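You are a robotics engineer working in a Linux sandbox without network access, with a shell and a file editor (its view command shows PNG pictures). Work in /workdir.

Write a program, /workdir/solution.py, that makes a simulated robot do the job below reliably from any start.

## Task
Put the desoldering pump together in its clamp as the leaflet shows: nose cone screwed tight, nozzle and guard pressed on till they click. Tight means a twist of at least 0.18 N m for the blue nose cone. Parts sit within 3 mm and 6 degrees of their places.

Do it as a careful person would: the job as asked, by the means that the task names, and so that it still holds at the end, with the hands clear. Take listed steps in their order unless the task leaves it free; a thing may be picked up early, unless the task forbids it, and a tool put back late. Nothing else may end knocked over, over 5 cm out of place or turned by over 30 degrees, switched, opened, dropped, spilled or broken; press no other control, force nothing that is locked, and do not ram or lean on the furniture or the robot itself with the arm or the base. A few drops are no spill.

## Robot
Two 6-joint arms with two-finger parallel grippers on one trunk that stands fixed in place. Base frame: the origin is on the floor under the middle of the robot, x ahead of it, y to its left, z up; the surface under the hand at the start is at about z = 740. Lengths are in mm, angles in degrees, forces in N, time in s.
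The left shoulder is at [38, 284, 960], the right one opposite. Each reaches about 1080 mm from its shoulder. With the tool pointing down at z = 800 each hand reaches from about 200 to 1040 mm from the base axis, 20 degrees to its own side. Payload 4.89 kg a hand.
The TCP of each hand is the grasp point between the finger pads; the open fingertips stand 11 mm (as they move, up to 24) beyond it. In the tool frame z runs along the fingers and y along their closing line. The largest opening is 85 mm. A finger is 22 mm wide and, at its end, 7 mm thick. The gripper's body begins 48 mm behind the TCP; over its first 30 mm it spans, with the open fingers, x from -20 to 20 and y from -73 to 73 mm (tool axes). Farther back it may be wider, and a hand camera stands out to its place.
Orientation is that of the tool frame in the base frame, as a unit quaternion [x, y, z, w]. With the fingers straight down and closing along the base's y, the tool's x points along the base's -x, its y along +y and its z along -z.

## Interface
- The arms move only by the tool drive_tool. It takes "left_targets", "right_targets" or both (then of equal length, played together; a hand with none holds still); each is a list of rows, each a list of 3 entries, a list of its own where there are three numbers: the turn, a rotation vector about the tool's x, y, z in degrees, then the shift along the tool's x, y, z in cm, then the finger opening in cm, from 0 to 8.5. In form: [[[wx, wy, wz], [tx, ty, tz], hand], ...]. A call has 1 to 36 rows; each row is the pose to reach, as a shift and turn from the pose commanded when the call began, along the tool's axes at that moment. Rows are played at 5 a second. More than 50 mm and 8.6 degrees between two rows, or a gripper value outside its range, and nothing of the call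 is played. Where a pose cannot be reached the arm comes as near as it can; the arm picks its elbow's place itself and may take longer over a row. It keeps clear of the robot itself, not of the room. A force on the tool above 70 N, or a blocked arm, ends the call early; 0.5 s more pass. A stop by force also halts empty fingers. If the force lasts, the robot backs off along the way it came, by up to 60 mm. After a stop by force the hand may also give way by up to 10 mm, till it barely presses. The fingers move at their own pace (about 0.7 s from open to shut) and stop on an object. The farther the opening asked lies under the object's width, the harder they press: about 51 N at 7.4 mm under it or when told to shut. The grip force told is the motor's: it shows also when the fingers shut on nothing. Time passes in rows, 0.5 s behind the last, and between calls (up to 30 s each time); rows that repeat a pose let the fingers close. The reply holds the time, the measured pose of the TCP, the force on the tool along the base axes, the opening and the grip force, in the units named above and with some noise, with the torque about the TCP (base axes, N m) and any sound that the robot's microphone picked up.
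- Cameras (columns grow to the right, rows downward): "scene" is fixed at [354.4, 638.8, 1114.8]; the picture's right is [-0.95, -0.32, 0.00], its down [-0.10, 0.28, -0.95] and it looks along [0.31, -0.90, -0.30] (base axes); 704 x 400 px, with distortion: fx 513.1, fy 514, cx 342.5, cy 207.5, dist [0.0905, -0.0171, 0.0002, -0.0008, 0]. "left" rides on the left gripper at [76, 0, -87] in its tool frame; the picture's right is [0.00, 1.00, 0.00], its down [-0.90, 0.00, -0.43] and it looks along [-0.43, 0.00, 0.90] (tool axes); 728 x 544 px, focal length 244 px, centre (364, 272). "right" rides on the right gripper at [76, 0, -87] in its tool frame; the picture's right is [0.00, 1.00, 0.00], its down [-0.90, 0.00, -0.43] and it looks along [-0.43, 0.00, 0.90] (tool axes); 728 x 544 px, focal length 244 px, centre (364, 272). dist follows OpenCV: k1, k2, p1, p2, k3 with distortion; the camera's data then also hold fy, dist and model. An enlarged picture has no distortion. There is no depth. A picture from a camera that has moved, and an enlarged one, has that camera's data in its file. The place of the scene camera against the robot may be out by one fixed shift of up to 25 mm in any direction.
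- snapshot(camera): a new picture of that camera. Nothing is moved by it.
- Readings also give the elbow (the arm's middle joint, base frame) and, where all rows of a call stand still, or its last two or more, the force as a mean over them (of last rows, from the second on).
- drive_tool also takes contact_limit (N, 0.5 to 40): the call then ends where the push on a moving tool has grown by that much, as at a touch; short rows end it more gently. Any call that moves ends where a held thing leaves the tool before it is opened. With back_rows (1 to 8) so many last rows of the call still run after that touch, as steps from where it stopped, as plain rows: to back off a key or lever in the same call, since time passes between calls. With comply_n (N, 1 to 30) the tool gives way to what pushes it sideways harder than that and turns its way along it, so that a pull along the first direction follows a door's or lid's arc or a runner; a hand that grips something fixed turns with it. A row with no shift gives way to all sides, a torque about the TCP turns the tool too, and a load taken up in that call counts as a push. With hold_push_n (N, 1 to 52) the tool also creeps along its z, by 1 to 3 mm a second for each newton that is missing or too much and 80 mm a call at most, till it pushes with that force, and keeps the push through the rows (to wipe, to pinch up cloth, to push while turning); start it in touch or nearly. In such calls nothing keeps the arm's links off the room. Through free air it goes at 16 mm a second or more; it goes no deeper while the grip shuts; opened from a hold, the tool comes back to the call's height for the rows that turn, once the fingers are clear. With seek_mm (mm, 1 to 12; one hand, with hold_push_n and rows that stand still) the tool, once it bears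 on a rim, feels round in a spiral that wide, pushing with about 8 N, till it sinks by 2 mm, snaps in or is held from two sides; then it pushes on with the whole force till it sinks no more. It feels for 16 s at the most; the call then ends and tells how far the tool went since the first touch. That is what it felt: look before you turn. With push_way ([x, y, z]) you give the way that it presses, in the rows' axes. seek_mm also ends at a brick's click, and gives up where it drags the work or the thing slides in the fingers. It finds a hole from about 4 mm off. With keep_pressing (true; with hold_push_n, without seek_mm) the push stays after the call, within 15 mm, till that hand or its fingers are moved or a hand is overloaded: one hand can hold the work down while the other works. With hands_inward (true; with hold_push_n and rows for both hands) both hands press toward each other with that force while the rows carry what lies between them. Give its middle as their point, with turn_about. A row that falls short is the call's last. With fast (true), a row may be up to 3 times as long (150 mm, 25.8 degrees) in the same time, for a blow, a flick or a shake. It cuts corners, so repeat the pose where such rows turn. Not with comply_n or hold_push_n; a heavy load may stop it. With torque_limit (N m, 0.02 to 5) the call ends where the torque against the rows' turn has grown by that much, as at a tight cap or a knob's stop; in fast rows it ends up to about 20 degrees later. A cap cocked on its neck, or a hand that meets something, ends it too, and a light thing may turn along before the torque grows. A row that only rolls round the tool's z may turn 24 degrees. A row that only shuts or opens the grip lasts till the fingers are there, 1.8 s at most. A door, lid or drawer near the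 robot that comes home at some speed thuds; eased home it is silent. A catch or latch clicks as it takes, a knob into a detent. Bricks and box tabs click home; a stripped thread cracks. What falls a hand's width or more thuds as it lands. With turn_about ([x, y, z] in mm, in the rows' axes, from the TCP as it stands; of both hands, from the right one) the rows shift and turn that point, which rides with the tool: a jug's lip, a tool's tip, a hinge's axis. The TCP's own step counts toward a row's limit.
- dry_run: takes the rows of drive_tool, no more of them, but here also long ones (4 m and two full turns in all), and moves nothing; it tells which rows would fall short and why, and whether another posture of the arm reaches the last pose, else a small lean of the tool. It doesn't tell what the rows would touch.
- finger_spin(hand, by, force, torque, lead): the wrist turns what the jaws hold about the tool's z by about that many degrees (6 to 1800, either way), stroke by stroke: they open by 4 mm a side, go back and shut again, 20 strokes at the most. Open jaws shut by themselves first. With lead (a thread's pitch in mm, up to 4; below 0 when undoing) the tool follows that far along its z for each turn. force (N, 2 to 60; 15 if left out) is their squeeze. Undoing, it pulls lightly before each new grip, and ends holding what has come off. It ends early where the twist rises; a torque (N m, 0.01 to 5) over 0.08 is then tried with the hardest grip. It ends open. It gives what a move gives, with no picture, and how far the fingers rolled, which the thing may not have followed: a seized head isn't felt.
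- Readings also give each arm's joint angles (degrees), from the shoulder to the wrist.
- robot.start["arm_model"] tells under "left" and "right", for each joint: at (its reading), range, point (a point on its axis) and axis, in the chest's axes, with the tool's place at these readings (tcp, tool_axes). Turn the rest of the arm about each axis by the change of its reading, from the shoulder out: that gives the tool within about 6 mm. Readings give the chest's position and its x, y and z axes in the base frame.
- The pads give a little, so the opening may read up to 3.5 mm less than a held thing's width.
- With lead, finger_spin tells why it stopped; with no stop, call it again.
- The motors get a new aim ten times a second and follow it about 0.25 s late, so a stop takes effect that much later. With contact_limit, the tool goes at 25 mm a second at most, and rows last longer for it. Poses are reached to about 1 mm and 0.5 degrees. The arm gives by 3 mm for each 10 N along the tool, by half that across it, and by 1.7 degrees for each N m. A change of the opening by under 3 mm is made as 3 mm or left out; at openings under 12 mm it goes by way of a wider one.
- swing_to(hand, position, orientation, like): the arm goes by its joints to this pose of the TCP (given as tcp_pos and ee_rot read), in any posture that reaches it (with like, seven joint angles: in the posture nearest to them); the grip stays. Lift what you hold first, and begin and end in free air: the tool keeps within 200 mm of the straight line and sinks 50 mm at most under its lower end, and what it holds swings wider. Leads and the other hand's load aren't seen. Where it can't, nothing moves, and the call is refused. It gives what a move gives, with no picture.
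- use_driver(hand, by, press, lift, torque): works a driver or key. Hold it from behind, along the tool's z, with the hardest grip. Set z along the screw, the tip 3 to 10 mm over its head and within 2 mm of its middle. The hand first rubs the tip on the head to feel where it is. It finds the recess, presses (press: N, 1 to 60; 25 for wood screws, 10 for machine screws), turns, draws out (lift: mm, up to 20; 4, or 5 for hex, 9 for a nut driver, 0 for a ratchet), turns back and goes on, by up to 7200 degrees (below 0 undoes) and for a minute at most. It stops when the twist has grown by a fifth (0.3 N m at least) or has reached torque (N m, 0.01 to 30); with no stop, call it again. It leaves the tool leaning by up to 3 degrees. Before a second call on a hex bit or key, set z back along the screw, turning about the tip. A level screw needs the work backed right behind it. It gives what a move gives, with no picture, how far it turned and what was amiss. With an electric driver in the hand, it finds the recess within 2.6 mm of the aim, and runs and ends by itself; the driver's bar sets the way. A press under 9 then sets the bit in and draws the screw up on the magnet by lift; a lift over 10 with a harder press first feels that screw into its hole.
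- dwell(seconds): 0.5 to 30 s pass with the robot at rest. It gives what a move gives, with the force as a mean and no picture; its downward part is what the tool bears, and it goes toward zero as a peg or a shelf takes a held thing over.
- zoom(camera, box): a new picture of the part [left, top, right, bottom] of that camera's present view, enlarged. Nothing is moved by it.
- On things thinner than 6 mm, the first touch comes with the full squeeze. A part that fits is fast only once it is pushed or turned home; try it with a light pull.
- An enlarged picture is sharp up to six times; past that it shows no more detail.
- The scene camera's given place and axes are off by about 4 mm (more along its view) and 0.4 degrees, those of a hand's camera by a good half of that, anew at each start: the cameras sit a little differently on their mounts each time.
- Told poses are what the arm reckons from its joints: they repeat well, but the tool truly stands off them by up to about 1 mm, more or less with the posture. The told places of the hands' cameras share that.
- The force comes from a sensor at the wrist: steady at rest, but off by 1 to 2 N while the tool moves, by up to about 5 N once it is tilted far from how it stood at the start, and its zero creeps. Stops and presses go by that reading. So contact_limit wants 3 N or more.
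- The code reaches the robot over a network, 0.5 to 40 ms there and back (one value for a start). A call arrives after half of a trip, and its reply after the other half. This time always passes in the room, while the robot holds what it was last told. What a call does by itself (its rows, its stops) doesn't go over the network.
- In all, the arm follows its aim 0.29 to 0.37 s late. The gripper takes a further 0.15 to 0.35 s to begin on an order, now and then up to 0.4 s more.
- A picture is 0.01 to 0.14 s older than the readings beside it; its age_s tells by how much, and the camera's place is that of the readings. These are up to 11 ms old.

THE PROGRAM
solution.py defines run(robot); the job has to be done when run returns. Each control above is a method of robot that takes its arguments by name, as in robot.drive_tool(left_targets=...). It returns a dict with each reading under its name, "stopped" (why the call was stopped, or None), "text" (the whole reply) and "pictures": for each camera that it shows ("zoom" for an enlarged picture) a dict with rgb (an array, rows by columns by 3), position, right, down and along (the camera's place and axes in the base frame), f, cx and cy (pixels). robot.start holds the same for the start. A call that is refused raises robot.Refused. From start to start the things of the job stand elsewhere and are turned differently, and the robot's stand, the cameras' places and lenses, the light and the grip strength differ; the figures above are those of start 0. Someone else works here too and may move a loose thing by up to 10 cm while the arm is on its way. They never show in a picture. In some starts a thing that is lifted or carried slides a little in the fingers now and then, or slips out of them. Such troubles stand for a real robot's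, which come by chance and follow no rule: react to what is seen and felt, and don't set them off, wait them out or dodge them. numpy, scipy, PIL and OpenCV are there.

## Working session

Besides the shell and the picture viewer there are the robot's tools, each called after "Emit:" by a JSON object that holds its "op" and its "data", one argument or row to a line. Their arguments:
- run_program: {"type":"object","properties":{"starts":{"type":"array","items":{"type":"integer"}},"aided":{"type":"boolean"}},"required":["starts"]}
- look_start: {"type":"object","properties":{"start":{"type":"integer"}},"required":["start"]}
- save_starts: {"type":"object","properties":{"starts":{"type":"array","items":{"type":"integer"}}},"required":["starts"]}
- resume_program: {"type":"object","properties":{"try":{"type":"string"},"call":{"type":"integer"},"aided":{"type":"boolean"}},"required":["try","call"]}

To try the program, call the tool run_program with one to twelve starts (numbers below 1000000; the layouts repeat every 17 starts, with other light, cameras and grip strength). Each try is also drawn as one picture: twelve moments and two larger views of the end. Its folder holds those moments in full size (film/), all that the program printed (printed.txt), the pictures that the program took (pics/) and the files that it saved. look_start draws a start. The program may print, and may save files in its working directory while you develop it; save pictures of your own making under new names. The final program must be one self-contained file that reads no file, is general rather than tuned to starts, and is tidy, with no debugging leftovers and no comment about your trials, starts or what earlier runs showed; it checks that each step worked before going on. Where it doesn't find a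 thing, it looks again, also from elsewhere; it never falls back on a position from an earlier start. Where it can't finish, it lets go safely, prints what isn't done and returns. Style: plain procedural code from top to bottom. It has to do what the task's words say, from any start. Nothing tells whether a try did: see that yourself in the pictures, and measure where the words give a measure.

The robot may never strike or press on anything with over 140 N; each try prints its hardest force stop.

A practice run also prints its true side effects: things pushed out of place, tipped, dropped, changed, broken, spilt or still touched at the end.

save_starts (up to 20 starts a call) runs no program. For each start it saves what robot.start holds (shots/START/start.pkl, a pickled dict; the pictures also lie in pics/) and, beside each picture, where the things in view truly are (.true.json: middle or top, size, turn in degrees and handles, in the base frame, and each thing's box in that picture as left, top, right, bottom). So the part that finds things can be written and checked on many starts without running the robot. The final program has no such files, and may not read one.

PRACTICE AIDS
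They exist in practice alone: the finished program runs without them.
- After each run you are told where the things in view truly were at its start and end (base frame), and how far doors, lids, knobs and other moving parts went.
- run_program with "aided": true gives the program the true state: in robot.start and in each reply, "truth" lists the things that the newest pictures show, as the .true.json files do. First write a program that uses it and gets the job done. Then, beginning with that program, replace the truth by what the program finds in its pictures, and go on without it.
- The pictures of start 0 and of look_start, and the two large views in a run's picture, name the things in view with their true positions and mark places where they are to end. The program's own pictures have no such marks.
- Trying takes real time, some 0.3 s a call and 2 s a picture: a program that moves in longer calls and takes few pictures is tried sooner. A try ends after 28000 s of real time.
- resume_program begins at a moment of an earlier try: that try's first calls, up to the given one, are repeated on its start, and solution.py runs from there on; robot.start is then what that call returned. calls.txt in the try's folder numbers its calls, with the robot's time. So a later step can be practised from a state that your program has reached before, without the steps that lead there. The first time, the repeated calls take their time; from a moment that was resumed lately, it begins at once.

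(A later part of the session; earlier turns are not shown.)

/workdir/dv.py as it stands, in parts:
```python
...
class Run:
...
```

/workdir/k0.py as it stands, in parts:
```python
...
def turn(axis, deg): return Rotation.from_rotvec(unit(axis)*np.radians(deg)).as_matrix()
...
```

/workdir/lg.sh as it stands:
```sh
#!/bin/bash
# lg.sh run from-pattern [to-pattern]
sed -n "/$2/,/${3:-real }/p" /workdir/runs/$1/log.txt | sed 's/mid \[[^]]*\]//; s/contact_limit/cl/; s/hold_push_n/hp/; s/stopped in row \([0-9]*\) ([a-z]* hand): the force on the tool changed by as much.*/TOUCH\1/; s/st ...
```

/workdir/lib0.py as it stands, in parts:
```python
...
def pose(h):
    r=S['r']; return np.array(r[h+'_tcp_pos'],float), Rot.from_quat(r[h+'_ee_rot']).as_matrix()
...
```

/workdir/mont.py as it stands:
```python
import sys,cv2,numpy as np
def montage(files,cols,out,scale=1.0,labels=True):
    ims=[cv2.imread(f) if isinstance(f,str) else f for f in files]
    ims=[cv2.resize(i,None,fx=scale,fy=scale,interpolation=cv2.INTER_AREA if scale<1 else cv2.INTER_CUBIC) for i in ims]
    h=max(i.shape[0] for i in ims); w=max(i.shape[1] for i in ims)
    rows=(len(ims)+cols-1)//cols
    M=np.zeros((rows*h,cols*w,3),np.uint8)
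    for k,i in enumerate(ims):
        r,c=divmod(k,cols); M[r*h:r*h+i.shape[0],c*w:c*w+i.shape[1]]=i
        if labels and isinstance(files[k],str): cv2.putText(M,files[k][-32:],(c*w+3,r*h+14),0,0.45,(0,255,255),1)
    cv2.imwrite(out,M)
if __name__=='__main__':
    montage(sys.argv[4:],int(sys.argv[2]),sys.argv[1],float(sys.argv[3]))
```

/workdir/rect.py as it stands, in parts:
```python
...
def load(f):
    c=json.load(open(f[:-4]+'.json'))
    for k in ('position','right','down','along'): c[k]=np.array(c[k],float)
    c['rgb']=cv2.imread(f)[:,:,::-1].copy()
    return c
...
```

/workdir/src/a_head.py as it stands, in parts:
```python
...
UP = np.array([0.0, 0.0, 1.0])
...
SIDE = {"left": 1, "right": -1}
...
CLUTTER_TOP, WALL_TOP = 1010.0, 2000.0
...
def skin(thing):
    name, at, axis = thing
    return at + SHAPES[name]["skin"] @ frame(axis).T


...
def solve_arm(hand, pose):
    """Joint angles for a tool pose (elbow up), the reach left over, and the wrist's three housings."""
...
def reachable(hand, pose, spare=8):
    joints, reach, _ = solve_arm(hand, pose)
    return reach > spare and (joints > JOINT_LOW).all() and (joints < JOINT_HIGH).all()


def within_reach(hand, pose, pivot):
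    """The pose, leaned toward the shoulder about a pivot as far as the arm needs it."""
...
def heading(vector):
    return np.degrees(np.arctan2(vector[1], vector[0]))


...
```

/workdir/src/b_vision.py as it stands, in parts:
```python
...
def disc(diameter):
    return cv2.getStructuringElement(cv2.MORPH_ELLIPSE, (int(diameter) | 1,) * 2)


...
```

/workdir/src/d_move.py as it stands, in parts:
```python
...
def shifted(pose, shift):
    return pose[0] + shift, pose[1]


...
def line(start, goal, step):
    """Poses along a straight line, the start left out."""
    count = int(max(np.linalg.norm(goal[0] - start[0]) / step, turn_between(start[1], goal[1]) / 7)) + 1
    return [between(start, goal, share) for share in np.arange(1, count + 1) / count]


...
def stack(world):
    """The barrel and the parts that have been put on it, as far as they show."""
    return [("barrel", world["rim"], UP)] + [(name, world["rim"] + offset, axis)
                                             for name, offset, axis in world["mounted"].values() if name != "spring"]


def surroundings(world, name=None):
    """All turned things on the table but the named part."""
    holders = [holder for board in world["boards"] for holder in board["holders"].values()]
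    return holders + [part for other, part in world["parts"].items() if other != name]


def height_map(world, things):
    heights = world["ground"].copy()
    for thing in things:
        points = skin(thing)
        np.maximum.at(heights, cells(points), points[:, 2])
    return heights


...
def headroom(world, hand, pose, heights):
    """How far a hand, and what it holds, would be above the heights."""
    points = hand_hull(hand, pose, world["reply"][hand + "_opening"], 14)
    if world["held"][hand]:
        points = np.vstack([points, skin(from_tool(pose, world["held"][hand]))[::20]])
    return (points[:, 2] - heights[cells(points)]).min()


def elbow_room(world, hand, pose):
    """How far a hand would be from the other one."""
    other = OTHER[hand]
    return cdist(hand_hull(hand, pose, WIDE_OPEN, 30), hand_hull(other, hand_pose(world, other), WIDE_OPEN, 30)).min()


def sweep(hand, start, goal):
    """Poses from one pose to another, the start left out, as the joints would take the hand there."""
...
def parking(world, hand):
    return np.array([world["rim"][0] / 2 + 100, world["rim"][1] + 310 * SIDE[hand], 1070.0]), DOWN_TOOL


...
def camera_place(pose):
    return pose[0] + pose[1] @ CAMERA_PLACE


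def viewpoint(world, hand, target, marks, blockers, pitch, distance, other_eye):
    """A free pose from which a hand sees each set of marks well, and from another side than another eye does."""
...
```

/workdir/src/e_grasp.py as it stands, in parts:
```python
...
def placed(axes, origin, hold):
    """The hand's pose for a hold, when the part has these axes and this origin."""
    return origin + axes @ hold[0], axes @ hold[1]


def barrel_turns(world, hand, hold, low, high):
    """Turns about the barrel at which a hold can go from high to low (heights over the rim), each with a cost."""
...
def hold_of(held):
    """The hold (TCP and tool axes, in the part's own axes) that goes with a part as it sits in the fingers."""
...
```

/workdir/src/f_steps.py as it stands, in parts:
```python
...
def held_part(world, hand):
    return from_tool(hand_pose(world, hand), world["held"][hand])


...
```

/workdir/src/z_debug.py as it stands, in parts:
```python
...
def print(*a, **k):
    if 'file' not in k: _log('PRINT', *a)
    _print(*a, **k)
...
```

```bash
cd /workdir && cat dv.py && python3 dv.py 022_start74 2 1 84 85 && cat t9.py | head -40
```

```text
import sys,pickle,numpy as np,cv2
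exec(''.join(open('/workdir/src/%s.py'%n).read() for n in 'a_head b_vision c_map d_move e_grasp f_steps'.split()))
from mont import montage
np.set_printoptions(precision=2,suppress=True,linewidth=170)
class Run:
    def __init__(s,d):
        s.raw,s.fits,s.world=pickle.load(open('/workdir/runs/%s/dbg.pkl'%d,'rb'))
    def view(s,n):
        p,w,f,h=s.raw[n]; p=dict(p); p['rgb']=cv2.imdecode(p['rgb'],1); v=make_view(p,w,f,h); v['rgb']=p['rgb']; v['n']=n; return v
    def drawn(s,n):
        v=s.view(n); im=v['rgb'][:,:,::-1].copy()
        for vs,g,b,r,t,th,sup in s.fits or []:
            for k,at,ax in vs:
                if k==n:
                    v['at'],v['axes']=at,ax
                    _,px,_,o=outline(v,th,b)
                    for q,kk in zip(px,o): cv2.circle(im,(int(round(q[0])),int(round(q[1]))),1,(0,255,0) if kk else (255,0,255),-1)
        cv2.putText(im,str(n),(5,30),0,1,(0,255,255),2); return im
def groundpic(w):
    g=cv2.applyColorMap(np.clip((w['ground']-740)*0.9,0,255).astype(np.uint8),cv2.COLORMAP_JET); g[w['bare']]=(120,160,190); return g[::-1,::-1].copy()
if __name__=='__main__':
    r=Run(sys.argv[1]); ns=[a for a in sys.argv[4:]]
    montage([cv2.resize(groundpic(r.world),(728,468)) if a=='g' else r.drawn(int(a)) for a in ns],int(sys.argv[2]),'/workdir/v/m.png',float(sys.argv[3]))
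from dv import *
r=Run('020_start76'); w=r.world
p,_,_,h=r.raw[42]
print([ (a.round(0),c) for a,b,c in h])
R=h[1][1]; pose=(np.array([712.9,165.3,822.]),R)
part=('piston',np.array([732.7,127.6,762.1]),level(118))
held=into_tool((np.array([712.9,165.3,782.2]),R),part)
def setpose(hand,pose,op):
    w['reply'][hand+'_tcp_pos']=pose[0]; w['reply'][hand+'_ee_rot']=Rotation.from_matrix(pose[1]).as_quat(); w['reply'][hand+'_opening']=op; w['aim'][hand]=pose
w['reply']={}; setpose('left',h[0][:2],85); setpose('right',pose,10); w['held']['right']=held
hold=hold_of(held); print(hold)
t=barrel_turns(w,'right',hold,-29,18); print(t)
print('start joints',solve_arm('right',pose)[0])
for y in t:
    goal=placed(turn(UP,y),w['rim']+UP*18,hold); print(y,solve_arm('right',goal)[:2],elbow_room(w,'right',goal))
goal=placed(turn(UP,min(t,key=t.get)),w['rim']+UP*18,hold)
heights=np.minimum(cv2.dilate(height_map(w,surroundings(w)+stack(w)),disc(17)),1010)
for c in (960,1040):
    f,l=[(np.r_[e[0][:2],c],e[1]) for e in (pose,goal)]
    for q in sweep('right',f,l)[::3]: print(c,q[0],solve_arm('right',q)[0].round(0),round(solve_arm('right',q)[1]),round(headroom(w,'right',q,heights)),round(elbow_room(w,'right',q)))
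```

View /workdir/v/m.png

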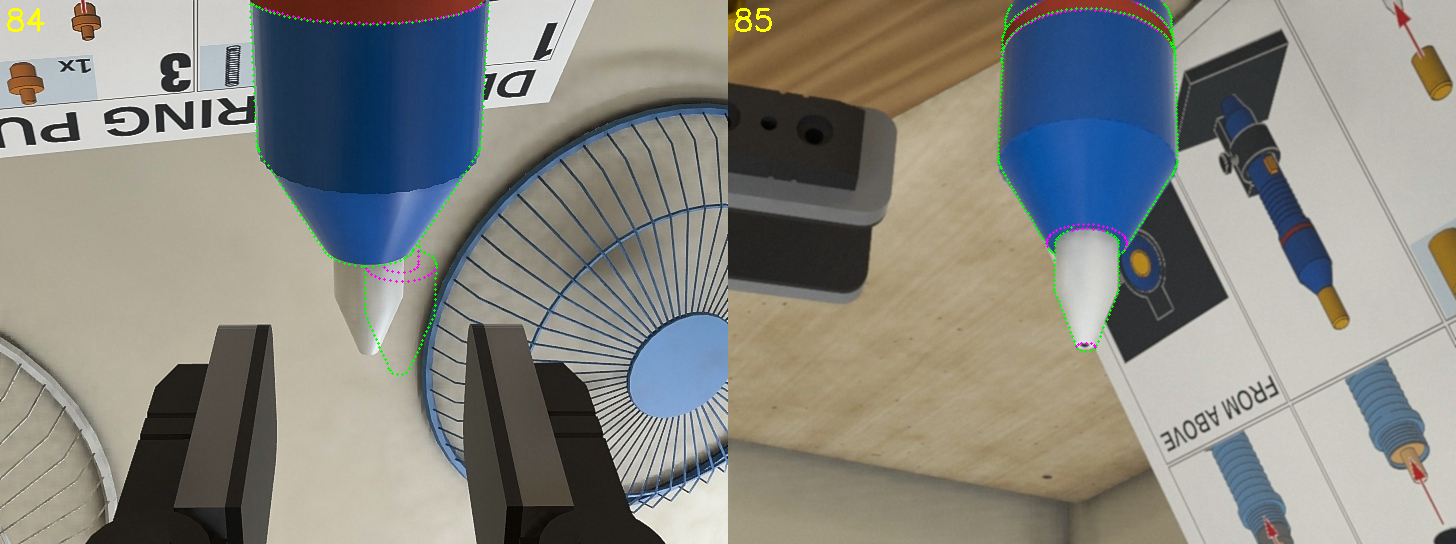

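```bash
cd /workdir && tail -12 runs/022_start68/calls.txt | cut -c1-300; cat > t10.py <<'EOF'
from dv import *
def setpose(w,hand,pose,op):
    w['reply'][hand+'_tcp_pos']=pose[0]; w['reply'][hand+'_ee_rot']=Rotation.from_matrix(pose[1]).as_quat(); w['reply'][hand+'_opening']=op; w['aim'][hand]=pose
def why(w,hand,goal):
    heights = np.minimum(cv2.dilate(height_map(w, surroundings(w) + stack(w)), disc(17)), CLUTTER_TOP)
    start=w['aim'][hand]
    print('start',start[0],solve_arm(hand,start)[:2],'head',headroom(w,hand,start,heights),'elbow',elbow_room(w,hand,start))
    print('goal',goal[0],solve_arm(hand,goal)[:2],'head',headroom(w,hand,goal,heights),'elbow',elbow_room(w,hand,goal))
    for cruise in (0, 880, 920, 960, 1000, 1040, 1080, 1130):
        first, last = [within_reach(hand, shifted(end, UP * (cruise - end[0][2])), end[0]) if cruise > end[0][2] else end for end in (start, goal)]
        across = sweep(hand, first, last)
        poses = line(start, first, 35) * (first is not start) + across + line(last, goal, 35) * (last is not goal)
        print(cruise,'head',[int(headroom(w,hand,p,heights)) for p in [first]+across][:14],'reach',all(reachable(hand,p,0) for p in poses),'elbow',int(min(elbow_room(w,hand,p) for p in poses)))
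if __name__=='__main__':
  for s in (68,69,75):
    r=Run('022_start%d'%s); w=r.world; w['reply']={}
    for h in SIDE: setpose(w,h,w['aim'][h],w['opening'][h] or 26)
    print(s,w['rim'],w['aim']['left'][0]); why(w,'right',parking(w,'right'))
EOF
python3 t10.py
```

```text
277 619.0 s drive_tool
278 619.1 s zoom
279 621.6 s drive_tool
280 624.0 s drive_tool
281 626.4 s drive_tool
282 628.8 s drive_tool
283 630.9 s drive_tool
284 632.9 s drive_tool
285 635.5 s drive_tool
286 635.5 s zoom
287 635.6 s zoom
288 639.8 s drive_tool
68 [633.93 -42.09 887.  ] [ 416.89  267.85 1070.03]
start [581.7 -80.2 921.8] (array([ 10.75,  53.83, 123.99, 268.53,  64.93,   0.18]), np.float64(432.2967834712121)) head 17.0978782324745 elbow 288.12538491566875
goal [ 416.97 -352.09 1070.  ] (array([-10.87, -20.9 , 117.5 ,  96.6 ,  90.  , -10.87]), np.float64(392.22498095386726)) head 267.60858783406434 elbow 473.93840645858336
0 head [17, 36, 38, 14, 99, 108, 119, 126, 137, 151, 171, 193, 207, 221] reach False elbow 297
880 head [17, 36, 38, 14, 99, 108, 119, 126, 137, 151, 171, 193, 207, 221] reach False elbow 297
920 head [17, 36, 38, 14, 99, 108, 119, 126, 137, 151, 171, 193, 207, 221] reach False elbow 297
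960 head [55, 74, 94, 53, 130, 139, 149, 159, 171, 185, 205, 217, 229, 238] reach False elbow 269
1000 head [95, 114, 134, 114, 166, 174, 183, 193, 214, 225, 235, 250, 253, 245] reach False elbow 255
1040 head [135, 153, 172, 191, 200, 207, 215, 233, 242, 250, 268, 268, 258, 259] reach False elbow 246
1080 head [175, 193, 211, 230, 235, 240, 258, 265, 271, 289, 290, 283, 278, 289] reach False elbow 244
1130 head [225, 241, 258, 275, 282, 287, 304, 309, 316, 332, 338, 337, 325, 328] reach False elbow 244
69 [631.47 -16.25 887.  ] [ 415.66  293.43 1070.15]
start [576.8 -55.1 920.8] (array([ 14.73,  54.11, 122.38, 267.24,  68.81,   0.04]), np.float64(422.2413398094507)) head 15.877855164318476 elbow 288.1940589387128
goal [ 415.73 -326.25 1070.  ] (array([ -6.6 , -20.17, 117.05,  96.88,  90.  ,  -6.6 ]), np.float64(389.49335019342766)) head 258.1593795664651 elbow 473.67431662336776
0 head [15, 36, 56, 11, 40, 119, 131, 143, 155, 168, 190, 203, 215, 221] reach False elbow 296
880 head [15, 36, 56, 11, 40, 119, 131, 143, 155, 168, 190, 203, 215, 221] reach False elbow 296
920 head [15, 36, 56, 11, 40, 119, 131, 143, 155, 168, 190, 203, 215, 221] reach False elbow 296
960 head [55, 75, 96, 53, 139, 152, 175, 186, 197, 209, 222, 231, 233, 242] reach False elbow 269
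1000 head [95, 114, 134, 103, 176, 183, 206, 215, 225, 236, 244, 247, 254, 264] reach False elbow 254
1040 head [135, 153, 173, 192, 212, 228, 236, 244, 252, 257, 264, 268, 277, 278] reach False elbow 246
1080 head [175, 193, 212, 230, 247, 263, 269, 275, 281, 288, 287, 290, 297, 301] reach False elbow 243
1130 head [225, 242, 260, 279, 294, 310, 316, 322, 328, 335, 334, 337, 344, 348] reach False elbow 243
75 [610.51  -4.65 887.  ] [ 405.12  305.22 1070.18]
start [556.9 -44.2 923.2] (array([ 17.28,  53.44, 124.2 , 268.07,  71.38,   0.35]), np.float64(433.5879979241477)) head 19.479436508529375 elbow 284.9903163760002
goal [ 405.25 -314.65 1070.  ] (array([ -4.82, -21.3 , 117.74,  96.44,  90.  ,  -4.82]), np.float64(393.6657250006282)) head 258.1593795664651 elbow 473.8543058439078
0 head [19, 40, 27, 5, 31, 120, 122, 135, 159, 173, 186, 192, 213, 224] reach False elbow 292
880 head [19, 40, 27, 5, 31, 120, 122, 135, 159, 173, 186, 192, 213, 224] reach False elbow 292
920 head [19, 40, 27, 5, 31, 120, 122, 135, 159, 173, 186, 192, 213, 224] reach False elbow 292
960 head [56, 76, 96, 46, 130, 149, 161, 174, 186, 198, 210, 230, 234, 240] reach False elbow 267
1000 head [96, 115, 135, 89, 174, 181, 195, 204, 214, 234, 245, 249, 252, 251] reach False elbow 252
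1040 head [136, 154, 173, 146, 212, 211, 235, 243, 251, 260, 266, 262, 263, 270] reach False elbow 244
1080 head [176, 194, 212, 231, 245, 262, 268, 274, 281, 289, 282, 284, 289, 296] reach False elbow 241
1130 head [226, 243, 261, 279, 293, 309, 315, 321, 328, 329, 329, 331, 336, 343] reach False elbow 241
```

```bash
cd /workdir && python3 - <<'EOF'
import pickle,glob
d=pickle.load(open(sorted(glob.glob('shots/*/start.pkl'))[0],'rb'))
m=d['arm_model']['right']
print(m.keys() if isinstance(m,dict) else type(m))
for k,v in m.items(): print(k,v)
EOF
cat > t11.py <<'EOF'
from t10 import *
r=Run('022_start72'); w=r.world; w['reply']={}
print(w['mounted'].keys(), w['parts'].keys())
held=('nozzle',np.array([0,0,34.5]),np.array([0,0,-1.]))
hold=hold_of(held); t=barrel_turns(w,'right',hold,31,54); y=min(t,key=t.get); print(y)
pose=placed(turn(UP,y),w['rim']+UP*54,hold)
setpose(w,'right',pose,12); setpose(w,'left',parking(w,'left'),85); w['held']['right']=held
part=held_part(w,'right'); things=stack(w); points=np.vstack([skin(t) for t in things])
marks=[points[points[:,2]>points[:,2].max()-20],skin(part)]
g=viewpoint(w,'left',part[1],marks,(),38,290,camera_place(pose)); print(g, heading(g[1][:,2]))
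why(w,'left',g)
EOF
python3 t11.py; W=200 ./lg.sh 022_start76 "STEP fit_part piston" | uniq -f1 | cut -c1-170 | head -70
```

```text
dict_keys(['at', 'range', 'point', 'axis', 'slides', 'tcp', 'tool_axes'])
at [-1.82, -1.12, 0.0, 100.9, 99.84, 90.0, -1.8]
range [[-170.0, 170.0], [-95.0, 112.0], [0.0, 0.0], [2.0, 164.0], [-66.0, 273.0], [-170.0, 170.0], [-175.0, 175.0]]
point [[60.0, -420.0, 0.0], [64.4, -282.1, 0.0], [64.4, -282.1, 0.0], [52.0, -412.7, 424.9], [438.1, -425.0, 358.3], [442.1, -298.1, 358.3], [542.1, -301.3, 258.4]]
axis [[0.0, 0.0, 1.0], [0.0318, 0.9995, 0.0], [0.0, 0.0, 0.0], [0.0318, 0.9995, 0.0], [-0.0318, -0.9995, 0.0], [-0.9995, 0.0318, -0.001], [0.001, -0.0001, -1.0]]
slides [False, False, False, False, False, False, False]
tcp [542.3, -301.3, 116.4]
tool_axes [[-1.0, 0.0005, -0.001], [0.0005, 1.0, -0.0001], [0.001, -0.0001, -1.0]]
dict_keys(['spring', 'piston', 'seal', 'gasket', 'nose cone']) dict_keys(['guard'])
30
(array([ 492.45, -136.86, 1048.63]), array([[-0.76, -0.26,  0.59],
       [-0.2 ,  0.97,  0.16],
       [-0.62,  0.  , -0.79]])) 14.999999999984993
start [ 416.77  210.95 1070.  ] (array([ 11.46, -13.04, 112.14,  99.11,  90.  ,  11.46]), np.float64(360.1652754452254)) head 245.9188899085866 elbow 232.19042837867224
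goal [ 492.45 -136.86 1048.63] (array([ 52.46,  25.55,  84.25, 126.47, 124.66,  62.23]), np.float64(210.6373560285366)) head 293.19735871208604 elbow 38.02918221415925
0 head [245, 258, 317, 315, 314, 313, 311, 309, 307, 305, 303, 300, 298, 295] reach True elbow 8
880 head [245, 258, 317, 315, 314, 313, 311, 309, 307, 305, 303, 300, 298, 295] reach True elbow 8
920 head [245, 258, 317, 315, 314, 313, 311, 309, 307, 305, 303, 300, 298, 295] reach True elbow 8
960 head [245, 258, 317, 315, 314, 313, 311, 309, 307, 305, 303, 300, 298, 295] reach True elbow 8
1000 head [245, 258, 317, 315, 314, 313, 311, 309, 307, 305, 303, 300, 298, 295] reach True elbow 8
1040 head [245, 258, 317, 315, 314, 313, 311, 309, 307, 305, 303, 300, 298, 295] reach True elbow 8
1080 head [255, 269, 329, 329, 329, 329, 329, 329, 328, 328, 327, 327, 326, 325] reach True elbow 6
1130 head [305, 319, 379, 379, 378, 378, 378, 378, 377, 377, 376, 376, 375, 375] reach True elbow 2
 213.6 STEP fit_part piston after call 96
 220.1 survey rim [675.3 -88.4 887. ] boards [(0, array([715.5, 115.5]), -86), (1, array([ 695.5, -285. ]), 227)] known ['piston', 'seal', 'gasket', 'nose cone', 'nozzle'
 220.1 pick_up piston
 220.1 plan_grasp grasp(left cost 5.5 fit True at [710.6 168.8 782.4] lean 10 pitch 80 hold [-20.3 0. 47.2] open 18)
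 229.0 fit [44] <piston [732.7 127.1 762. ] tilt 89.8 hd 118> sup 0.88 moved [-0.1 -0.1 -0.1]
 229.0 plan_grasp grasp(left cost 4.7 fit True at [710.4 168.5 782.5] lean 10 pitch 80 hold [-20.3 0. 47.2] open 18)
 230.7 drive l 3 [707.1, 173.8, 816.6] off [-0.5 0. -0.4] F [1.2, 0.0, 1.1] Tz 0.0 op 18.0 0.2 {} 
 234.0 drive l 13 [710.1, 168.2, 782.1] off [-0.3 -0.3 -0.4] F [1.2, 0.1, 1.1] Tz -0.01 op 18.0 0.0 {'cl': 6} 
 235.9 drive l 3 [709.5, 168.5, 782.0] off [-0.8 0.1 -0.4] F [1.1, -0.2, 0.6] Tz -0.01 op 9.9 28.4 {} 
 238.0 set_on left piston
 247.8 watch [45, 46] rim [674.9 -88. 887. ] moved [-0.4 0.4 -0. ] sup 0.58
 247.8 fit [45, 46] <piston [674.9 -88. 906.1] tilt 2.8 hd -36> sup 0.56 moved [-1.2 0.4 0.5]
 247.8 fit [45, 46] <piston [675.6 -88. 905.8] tilt 1.1 hd -26> sup 0.45 moved [-0.5 0.3 0.2]
 253.6 drive l 12 [659.8, -73.7, 925.1] off [ 0.4 -0.2 0.1] F [2.3, -2.7, 4.1] Tz 0.1 op 9.5 27.7 {'cl': 4} 
 255.7 drive l 10 [659.3, -73.7, 913.8] off [-0.2 -0.2 9.8] F [2.4, -3.1, 3.7] Tz 0.13 op 9.5 28.6 {'cl': 4} TOUCH8
 258.2 drive l 9 [659.3, -73.9, 911.7] off [ 0. -0.2 -2.1] F [2.1, -3.0, 9.4] Tz 0.13 op 9.5 28.1 {'hp': 9} 
 260.7 drive l 9 [659.7, -74.1, 903.8] off [ 0.4 -0.2 -7.9] F [2.7, -3.4, 10.5] Tz 0.12 op 9.5 28.3 {'hp': 16} 
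 262.7 drive l 3 [659.6, -74.1, 903.8] off [-0.1 0. 0. ] F [1.8, -2.5, 4.9] Tz 0.13 op 23.5 0.1 {} 
 264.8 look_at_seat left piston
 264.8 watch [48, 49] rim [675.1 -87.7 887. ] moved [ 0.3 0.3 -0. ] sup 0.60
 264.8 fit [48, 49] <piston [675.6 -88.3 857.7] tilt 2.6 hd 136> sup 0.87 moved [ 0.5 -0.5 1.7]
 264.8 STEP fit_part seal after call 121
 272.7 survey rim [675.1 -87.7 887. ] boards [(0, array([715.5, 115.5]), -86), (1, array([ 695.5, -285. ]), 227)] known ['seal', 'gasket', 'nose cone', 'nozzle', 'guard']
 272.7 pick_up seal
 272.7 plan_grasp grasp(left cost 0.9 fit True at [683.4 148. 779.2] lean 0 pitch 0 hold [ 0. 0. 21.2] open 38)
 281.6 fit [52] <seal [683.3 147.5 758. ] tilt 0.0 hd 120> sup 0.80 moved [-0.1 -0.5 -0. ]
 281.6 plan_grasp grasp(left cost 0.1 fit True at [683.3 147.5 779.2] lean 0 pitch 0 hold [ 0. 0. 21.2] open 38)
 285.2 drive l 3 [683.1, 148.3, 814.6] off [-0.2 0.8 0.4] F [0.7, 0.4, 0.8] Tz 0.01 op 38.4 0.0 {} 
 288.5 drive l 13 [682.8, 147.5, 779.1] off [-0.5 0. -0.1] F [0.3, 0.5, 0.4] Tz 0.01 op 38.4 0.0 {'cl': 6} 
 290.2 drive l 3 [682.8, 147.5, 779.1] off [-0.3 0. -0.1] F [0.2, 0.4, 0.6] Tz 0.01 op 22.4 6.8 {} 
 292.3 set_on left seal
 299.9 watch [53, 54] rim [675.2 -88.2 887. ] moved [ 0.1 -0.5 0. ] sup 0.73
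 299.9 fit [53, 54] <seal [674.4 -87.6 924.4] tilt 1.4 hd -35> sup 0.63 moved [-0.7 0.2 2.8]
 299.9 fit [53, 54] <seal [675.8 -88.6 922.2] tilt 0.5 hd -22> sup 0.52 moved [ 0.7 -0.8 0.6]
 304.9 drive l 8 [676.4, -88.4, 921.3] off [ 0.6 -0. 3. ] F [0.6, 0.1, -0.1] Tz 0.0 op 22.8 8.4 {'cl': 4} TOUCH8
 306.7 drive l 3 [676.4, -88.4, 921.4] off [0. 0. 0.1] F [0.3, 0.7, 0.3] Tz 0.0 op 37.1 0.0 {} 
 308.8 look_at_seat left seal
 310.6 watch [56, 57] rim [675.1 -88.1 887. ] moved [-0.1 0.2 0. ] sup 0.62
 310.6 fit [56, 57] <seal [677.6 -89.4 899.4] tilt 0.9 hd -22> sup 0.32 moved [ 2.5 -1.4 14.4]
 310.6 PRINT seal: the seal is not on the barrel
 317.0 survey rim [675.1 -88.1 887. ] boards [(0, array([715.5, 115.5]), -86), (1, array([ 695.5, -285. ]), 227)] known ['gasket', 'nose cone', 'nozzle', 'guard']
 317.0 inspect seal [13]
 329.2 fit [60, 61] <seal [ 704.1 -286.5 754.9] tilt 87.5 hd 17> sup 0.30 moved 
 329.2 inspect seal [13]
 339.1 fit [62, 63] <seal [ 714.4 -297.9 757.5] tilt 90.0 hd 77> sup 0.48 moved 
 339.1 pick_up seal
 339.1 PRINT seal: there is no room to take hold of the seal
 350.2 survey rim [675.1 -88.1 887. ] boards [(0, array([715.5, 115.5]), -86), (1, array([ 695.5, -285. ]), 227)] known ['gasket', 'nose cone', 'nozzle', 'guard', 'seal']
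 350.2 pick_up seal
 350.2 PRINT seal: there is no room to take hold of the seal
 357.0 survey rim [675.1 -88.1 887. ] boards [(0, array([715.5, 115.5]), -86), (1, array([ 695.5, -285. ]), 227)] known ['gasket', 'nose cone', 'nozzle', 'guard', 'seal']
 357.0 pick_up seal
 357.0 PRINT seal: there is no room to take hold of the seal
 357.0 STEP park right after call 165
 364.9 STEP park left after call 166
 367.9 PRINT Not fitted: seal, gasket, nose cone, nozzle, guard
 367.9 real 482 s, cpu 71 s, 68 pictures
```

```bash
cd /workdir && python3 dv.py 022_start76 3 0.85 53 54 55 56 57 62
```

```text
(no output)
```

View /workdir/v/m.png

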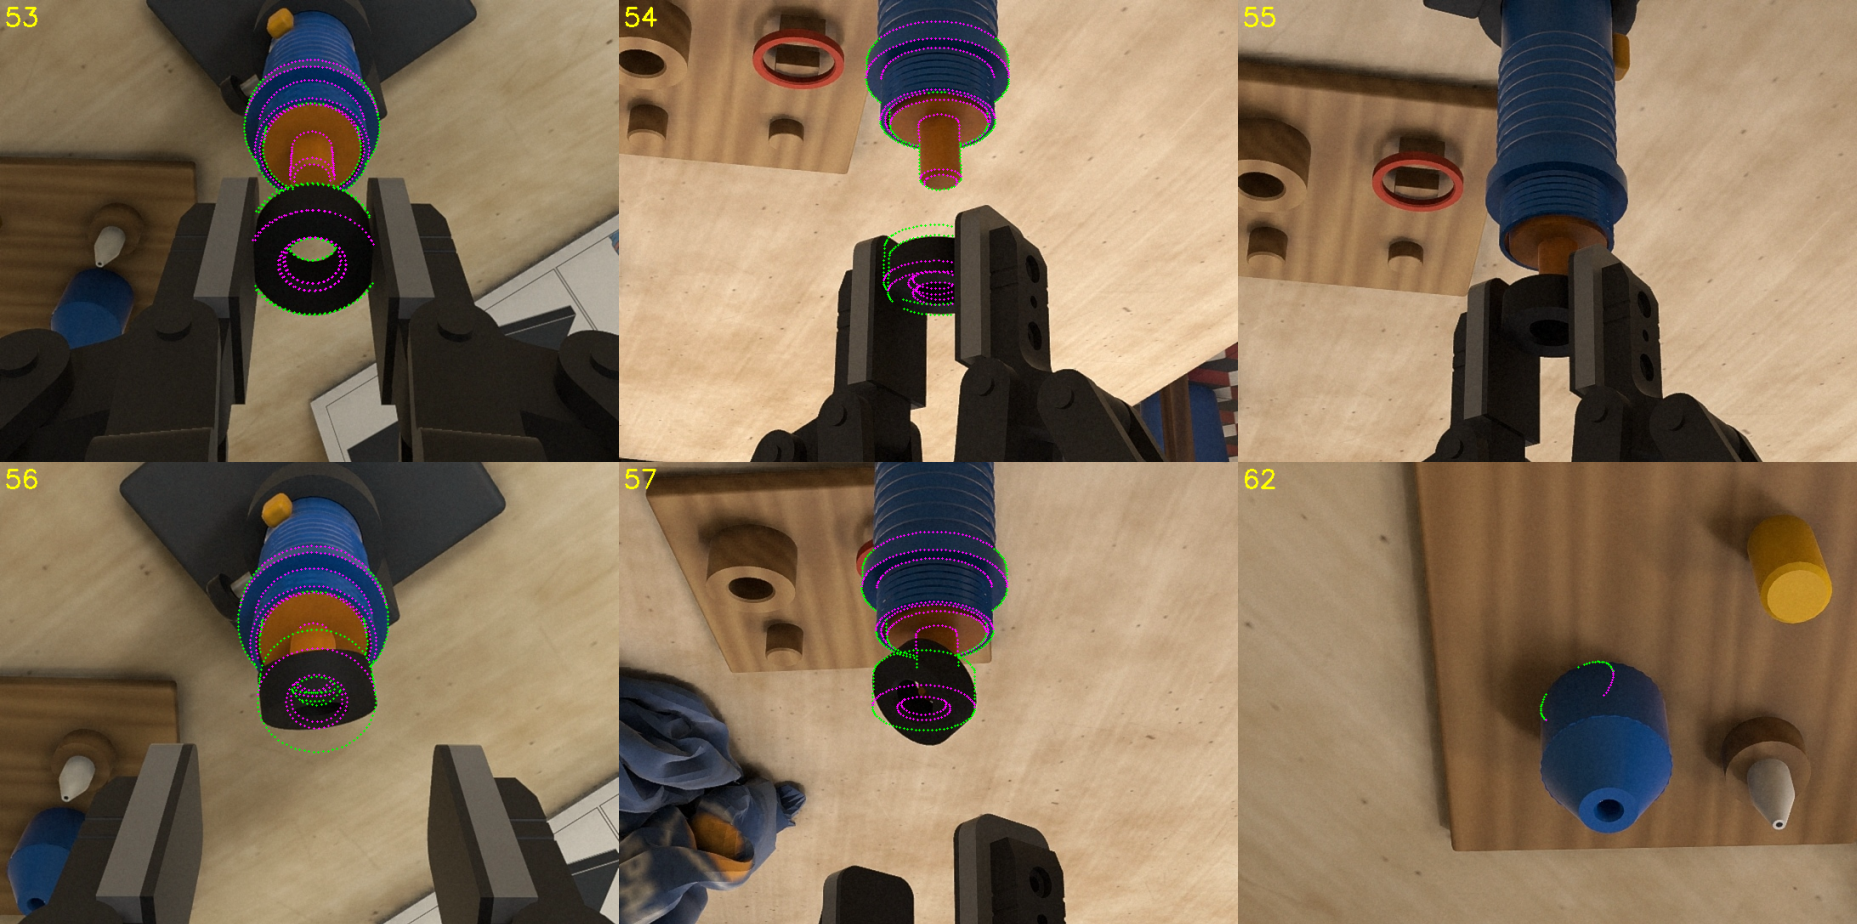

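```bash
cd /workdir && for s in 68 69 70 71 72 73 74 75 81; do echo -n "$s: "; grep -A400 "screw <" runs/022_start$s/log.txt | grep "= (" | head -3 | tr '\n' ' '; echo; done; W=160 ./lg.sh 022_start73 "STEP fit_part seal" "STEP fit_part gasket" | grep -v "survey\|plan_grasp" | head -40; W=160 ./lg.sh 022_start81 "screw <" "STEP fit_part nozzle" | tail -22
```

```text
68: 
69: 
70: 
71: 
72: 
73: 
74: 
75: 
81: 
 250.5 STEP fit_part seal after call 120
 256.9 pick_up seal
 265.3 fit [52] <seal [599.9 278.3 758. ] tilt 0.0 hd -140> sup 0.81 moved [-0. -0.6 -0. ]
 272.4 drive l 13 [600.2, 278.3, 779.5] off [ 0.3 -0. 0.3] F [-0.6, 0.5, 0.8] Tz -0.01 op 37.6 0.1 {'cl': 6} 
 274.7 drive l 3 [600.2, 278.3, 779.5] off [ 0.2 -0. 0.2] F [0.2, 0.5, 0.7] Tz 0.0 op 23.9 0.2 {} stopped in row 3 (left hand): the held thing left the tool; th
 276.1 drive l 3 [600.2, 278.3, 779.5] off [0. 0. 0.] F [-0.2, 0.4, 0.9] Tz -0.01 op 38.0 0.1 {} 
 277.9 PRINT seal: the fingers did not get hold of the seal
 283.1 inspect seal [13]
 294.9 fit [55, 56] <seal [600.5 278.4 758.4] tilt 2.6 hd -133> sup 0.57 moved 
 294.9 pick_up seal
 302.3 fit [57] <seal [600. 278.1 758. ] tilt 0.0 hd -69> sup 0.81 moved [-0.3 -0.2 -0. ]
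 309.2 drive l 13 [600.6, 278.5, 779.3] off [0.6 0.4 0.1] F [0.0, 0.3, 0.9] Tz -0.01 op 38.0 0.0 {'cl': 6} 
 310.8 drive l 3 [600.5, 278.6, 779.2] off [ 0.3 0.4 -0. ] F [-0.1, 0.2, 0.6] Tz 0.0 op 23.1 19.7 {} 
 312.8 set_on left seal
 319.8 watch [58, 59] rim [647.6 63.3 887. ] moved [-0.1 0.1 0. ] sup 0.77
 319.8 fit [58, 59] <seal [647.9 62.9 926.9] tilt 0.3 hd 48> sup 0.67 moved [0.2 0.2 4.5]
 319.8 fit [58, 59] <seal [649. 62.1 923.8] tilt 2.5 hd -22> sup 0.29 moved [ 1.3 -0.6 1.4]
 324.8 drive l 8 [647.8, 62.6, 917.1] off [-0.1 -0.7 0.4] F [0.3, 0.0, 0.4] Tz 0.0 op 22.9 19.1 {'cl': 4} 
 326.5 drive l 3 [648.5, 63.6, 917.0] off [0.6 0.5 0.2] F [0.0, -0.1, 0.6] Tz -0.01 op 37.2 0.1 {} 
 328.5 look_at_seat left seal
 328.5 watch [61, 62] rim [647.7 63.2 887. ] moved [ 0.1 -0.2 0. ] sup 0.69
 328.5 fit [61, 62] <seal [648.5 63.7 899.5] tilt 0.2 hd 121> sup 0.83 moved [ 0.8 0.5 14.5]
 328.5 press <seal [648.5 63.7 899.5] tilt 0.2 hd 121>
 333.1 drive l 8 [648.0, 63.6, 936.4] off [-0.5 -0.1 -0.1] F [-0.1, 0.3, 0.7] Tz 0.0 op 13.2 0.0 {'cl': 5} 
 335.1 drive l 8 [647.8, 63.4, 932.3] off [-0.7 -0.3 3.8] F [0.3, 0.2, 1.1] Tz 0.0 op 13.2 0.0 {'cl': 4} TOUCH8
 337.5 drive l 9 [648.5, 62.9, 928.8] off [ 0.7 -0.5 -3.5] F [-3.8, -0.3, 14.8] Tz 0.0 op 13.2 0.4 {'hp': 15} 
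 339.9 drive l 9 [647.9, 63.0, 917.7] off [ -0.6 0.1 -11.1] F [-4.0, 1.9, 23.9] Tz 0.01 op 13.2 0.5 {'hp': 25} 
 342.3 drive l 9 [647.9, 63.1, 917.6] off [ 0. 0.1 -0.1] F [-7.3, 1.8, 34.3] Tz -0.02 op 13.7 0.9 {'hp': 35} 
 345.7 = left
 345.7 look_at_seat left seal
 345.7 watch [63, 64] rim [647.7 63.4 887. ] moved [0. 0.2 0. ] sup 0.61
 345.7 fit [63, 64] <seal [648.3 63.3 884.9] tilt 0.3 hd 124> sup 0.78 moved [ 0.6 -0. -0.1]
 345.7 STEP fit_part gasket after call 168
```

```bash
cd /workdir && for n in piston seal gasket "nose cone"; do echo "== $n"; for s in 68 69 70 71 72 73 74 75 76 81; do grep -A3 "look_at_seat [a-z]* $n" runs/022_start$s/log.txt | grep " fit " | sed 's/.*tilt/tilt/; s/mid \[[^]]*\]//; s/  */ /g' | tr '\n' '|'; echo; done; done
```

```text
== piston










== seal










== gasket










== nose cone
```

```bash
cd /workdir && for s in 68 69 70 71 72 73 74 75 81; do echo -n "$s: "; grep " = (\(left\|right\)" runs/022_start$s/log.txt | head -3 | tr '\n' ' '; echo; done; W=160 ./lg.sh 022_start81 "screw  *<" "STEP fit_part nozzle" | tail -20;  for n in piston seal gasket "nose cone"; do echo "== $n"; for s in 68 69 70 71 72 73 74 75 76 81; do grep -A2 "look_at_seat  *[a-z]* $n" runs/022_start$s/log.txt | grep " fit " | sed 's/.*tilt/tilt/; s/mid \[[^]]*\]//; s/  */ /g' | tr '\n' '|'; echo; done; done; grep "held thing left" runs/022_start73/log.txt | cut -c1-400; cat runs/022_start73/printed.txt | head -20
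```

```text
68:  576.3  = (right, 0.43) 
69:  581.2  = (right, 0.20)  612.1  = (right, 0.34) 
70:  583.6  = (right, 0.33)  603.8  = (right, 0.00)  636.8  = (right, 0.33) 
71:  577.8  = (right, 0.23)  606.4  = (right, 0.29) 
72:  595.4  = (right, 0.31) 
73:  613.5  = (right, 0.44) 
74:  613.0  = (left, 0.29) 
75:  593.5  = (right, 0.23)  620.7  = (right, 0.35) 
81:  680.4  = (right, 0.30) 
 636.9 drive r 5 [846.4, -21.8, 909.0] off [-0.2 -0.4 -0.2] F [-0.4, -0.3, -0.1] Tz 0.0 op 48.8 0.2 {'cl': 6} 
 639.3 drive r 3 [846.6, -21.8, 909.1] off [ 0. -0.3 -0.1] F [-0.6, -0.5, -0.1] Tz 0.0 op 36.8 35.6 {} 
 641.8 drive r 9 [846.5, -21.8, 909.0] off [-0.1 -0.2 -0.1] F [-1.3, -0.7, 18.5] Tz 0.02 op 36.8 35.3 {'hp': 18} 
 649.5 drive r 35 [846.5, -21.7, 908.7] off [-0.1 -0. -0.4] F [-3.0, -1.9, 16.4] Tz 0.03 op 36.8 35.1 {'hp': 18, 'torque_limit': 0.13} 
 651.6 drive r 3 [846.5, -21.7, 908.7] off [-0. -0. -0.3] F [-0.8, -0.4, -0.2] Tz 0.0 op 48.8 0.1 {} 
 656.2 drive r 5 [847.1, -21.4, 908.8] off [ 0.5 0.2 -0.1] F [-0.1, -0.6, -0.1] Tz -0.01 op 48.8 0.1 {'cl': 6} 
 658.6 drive r 3 [846.6, -21.3, 908.9] off [-0.2 0.2 0.1] F [-1.5, -0.7, 0.6] Tz -0.04 op 36.8 35.0 {} 
 661.1 drive r 9 [846.6, -21.3, 908.8] off [-0.1 0.2 -0.1] F [-4.0, -1.9, 17.1] Tz -0.04 op 36.8 34.8 {'hp': 18} 
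 668.0 drive r 35 [846.6, -21.5, 908.0] off [-0.1 -0.1 -0.8] F [-0.7, -0.5, 3.3] Tz -0.1 op 36.5 34.8 {'hp': 18, 'torque_limit': 0.13} TORQUE29
 670.5 drive r 9 [846.6, -21.6, 907.9] off [ 0. -0.1 -0.1] F [-0.7, -0.9, 17.8] Tz -0.03 op 36.5 34.7 {'hp': 18} 
 671.8 drive r 3 [846.6, -21.6, 908.0] off [ 0. -0.1 0. ] F [-5.2, -2.4, 18.3] Tz 0.13 op 36.5 34.3 {'hp': 18} 
 673.1 drive r 3 [846.5, -21.6, 908.0] off [-0.1 -0. 0. ] F [-4.8, -2.6, 18.2] Tz 0.17 op 36.5 33.9 {'hp': 18} 
 674.4 drive r 3 [846.5, -21.6, 908.0] off [-0.1 -0. 0. ] F [-4.6, -1.9, 17.7] Tz 0.24 op 36.5 34.6 {'hp': 18} 
 675.7 drive r 3 [846.5, -21.6, 908.0] off [-0. -0. 0.] F [-1.6, -0.8, 17.1] Tz 0.29 op 36.5 35.0 {'hp': 18} 
 678.3 drive r 3 [846.5, -21.6, 908.0] off [-0. -0. 0.] F [-0.9, -0.5, 0.1] Tz 0.01 op 50.5 0.0 {} 
 680.4 = (right, 0.30)
 680.4 look_at_seat right nose cone
 684.9 watch [86, 87] rim [846.6 -21.2 887. ] moved [-0.1 0.2 0. ] sup 0.58
 684.9 fit [86, 87] <nose cone [846.8 -21.6 878.9] tilt 0.3 hd -113> sup 0.73 moved [ 0.2 -0.3 -0.1]
 684.9 STEP fit_part nozzle after call 297
== piston
tilt 0.3 hd -133> sup 0.66 moved [-0.2 0.4 -0.7]|
tilt 0.3 hd -75> sup 0.66 moved [-0. 0.3 -0.9]|
tilt 0.5 hd -79> sup 0.81 moved [ 0.3 0.2 -0.4]|
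tilt 0.1 hd -179> sup 0.72 moved [-0.1 -0.3 -0.9]|
tilt 0.2 hd -85> sup 0.67 moved [ 0.4 -0.1 0.9]|
tilt 0.3 hd -16> sup 0.85 moved [ 0.1 0.3 -0.7]|
tilt 0.6 hd -32> sup 0.79 moved [-0.2 0.2 -0.6]|
tilt 0.1 hd 164> sup 0.68 moved [-0.1 0. -0.9]|
tilt 2.6 hd 136> sup 0.87 moved [ 0.5 -0.5 1.7]|
tilt 0.8 hd -166> sup 0.85 moved [ 0.5 0.3 -0.8]|
== seal
tilt 0.4 hd 77> sup 0.78 moved [-0.5 -0.1 14.9]|tilt 0.3 hd 104> sup 0.78 moved [ 0. 0.1 -0.3]|
tilt 1.3 hd 45> sup 0.78 moved [ 0.3 -0.2 14.9]|tilt 0.3 hd 53> sup 0.80 moved [ 0. -0.4 -0.1]|
tilt 0.9 hd 105> sup 0.87 moved [ 0.6 -0.6 15.4]|tilt 0.6 hd 76> sup 0.75 moved [ 0.4 -0.3 -0.1]|
tilt 3.0 hd 21> sup 0.84 moved [ 0.3 -0.3 14. ]|tilt 0.1 hd 144> sup 0.81 moved [ 0.4 -0.2 -0.1]|
tilt 1.1 hd 8> sup 0.84 moved [ 1.3 0.3 15.9]|tilt 0.3 hd 80> sup 0.78 moved [ 0.5 -0.3 -0.2]|
tilt 0.2 hd 121> sup 0.83 moved [ 0.8 0.5 14.5]|tilt 0.3 hd 124> sup 0.78 moved [ 0.6 -0. -0.1]|
tilt 1.3 hd -128> sup 0.84 moved [ 0.1 0.5 14.7]|tilt 0.2 hd 76> sup 0.76 moved [ 0.2 0.2 -0.2]|
tilt 1.6 hd 41> sup 0.79 moved [ 0.2 0.2 14.3]|tilt 0.3 hd 74> sup 0.74 moved [ 0.3 -0.2 -0.2]|
tilt 0.9 hd -22> sup 0.32 moved [ 2.5 -1.4 14.4]|
tilt 5.1 hd 61> sup 0.89 moved [ 0.3 0.9 14.6]|tilt 0.6 hd 71> sup 0.84 moved [ 0.5 0. -0.2]|
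== gasket
tilt 0.2 hd 21> sup 0.91 moved [ 0. 0.1 -0. ]|
tilt 0.2 hd 96> sup 0.94 moved [-0.3 0.3 0. ]|
tilt 0.4 hd 96> sup 0.91 moved [0.1 0.2 0. ]|
tilt 0.1 hd 158> sup 0.93 moved [ 0.1 -0.1 -0. ]|
tilt 0.0 hd 60> sup 0.95 moved [-0.3 -0.2 -0.1]|
tilt 0.3 hd 129> sup 0.94 moved [ 0.1 0.2 -0. ]|
tilt 0.1 hd -109> sup 0.95 moved [ 0.2 -0.3 -0. ]|
tilt 0.1 hd 109> sup 0.94 moved [-0.2 -0.1 -0.1]|

tilt 0.1 hd -39> sup 0.96 moved [ 0. -0.1 -0.1]|
== nose cone
tilt 0.1 hd 141> sup 0.74 moved [0.3 0. 5.9]|tilt 0.1 hd -19> sup 0.74 moved [-0.4 0.2 0.1]|
tilt 0.3 hd -58> sup 0.74 moved [-0.1 0.2 6.2]|tilt 0.1 hd -106> sup 0.73 moved [-0.3 0.2 0.3]|tilt 0.2 hd -75> sup 0.72 moved [-0.3 0.2 0.1]|
tilt 0.1 hd -31> sup 0.78 moved [-0.1 0.2 6.2]|tilt 0.7 hd 73> sup 0.72 moved [ 0.2 -0.4 1.9]|tilt 0.1 hd -19> sup 0.73 moved [-0.2 0.1 0.2]|tilt 0.0 hd 113> sup 0.77 moved [-0.2 0.1 0.2]|
tilt 0.2 hd -147> sup 0.73 moved [0.1 0.1 6.1]|tilt 0.2 hd -155> sup 0.76 moved [-0. -0. 0.2]|tilt 0.0 hd 135> sup 0.75 moved [-0.2 -0. 0.2]|
tilt 0.3 hd -117> sup 0.73 moved [ 0.1 -0. 5.9]|tilt 0.3 hd -127> sup 0.74 moved [ 0.1 0. -0. ]|
tilt 0.2 hd 157> sup 0.75 moved [0.1 0.1 5.9]|tilt 0.2 hd 161> sup 0.76 moved [0. 0.1 0. ]|
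tilt 0.1 hd 46> sup 0.77 moved [0. 0. 5.8]|tilt 0.4 hd -143> sup 0.73 moved [ 0. 0.1 -0.1]|
tilt 0.1 hd 160> sup 0.70 moved [0.1 0.2 6.1]|tilt 0.1 hd -77> sup 0.75 moved [-0.6 -0.1 0.1]|tilt 0.3 hd -105> sup 0.73 moved [-0.5 -0. 0.1]|

tilt 0.3 hd -70> sup 0.79 moved [-0.2 -0.1 5.9]|tilt 0.3 hd -113> sup 0.73 moved [ 0.2 -0.3 -0.1]|
 274.7   drive l 3 [600.2, 278.3, 779.5] off [ 0.2 -0.   0.2] F [0.2, 0.5, 0.7] Tz 0.0 op 23.9 0.2 {} stopped in row 3 (left hand): the held thing left the tool; the commanded pose is now the  
seal: the fingers did not get hold of the seal
The pump is together.
```

```bash
cd /workdir && for s in 69 70 75; do echo == $s; W=130 ./lg.sh 022_start$s "screw  *<" "STEP fit_part nozzle" | grep -A13 "TORQUE" | grep -v "watch\|look_at\| fit " | sed 's/drive r//; s/off \[[^]]*\]//' | head -44; done
```

```text
== 69
== 70
== 75
```

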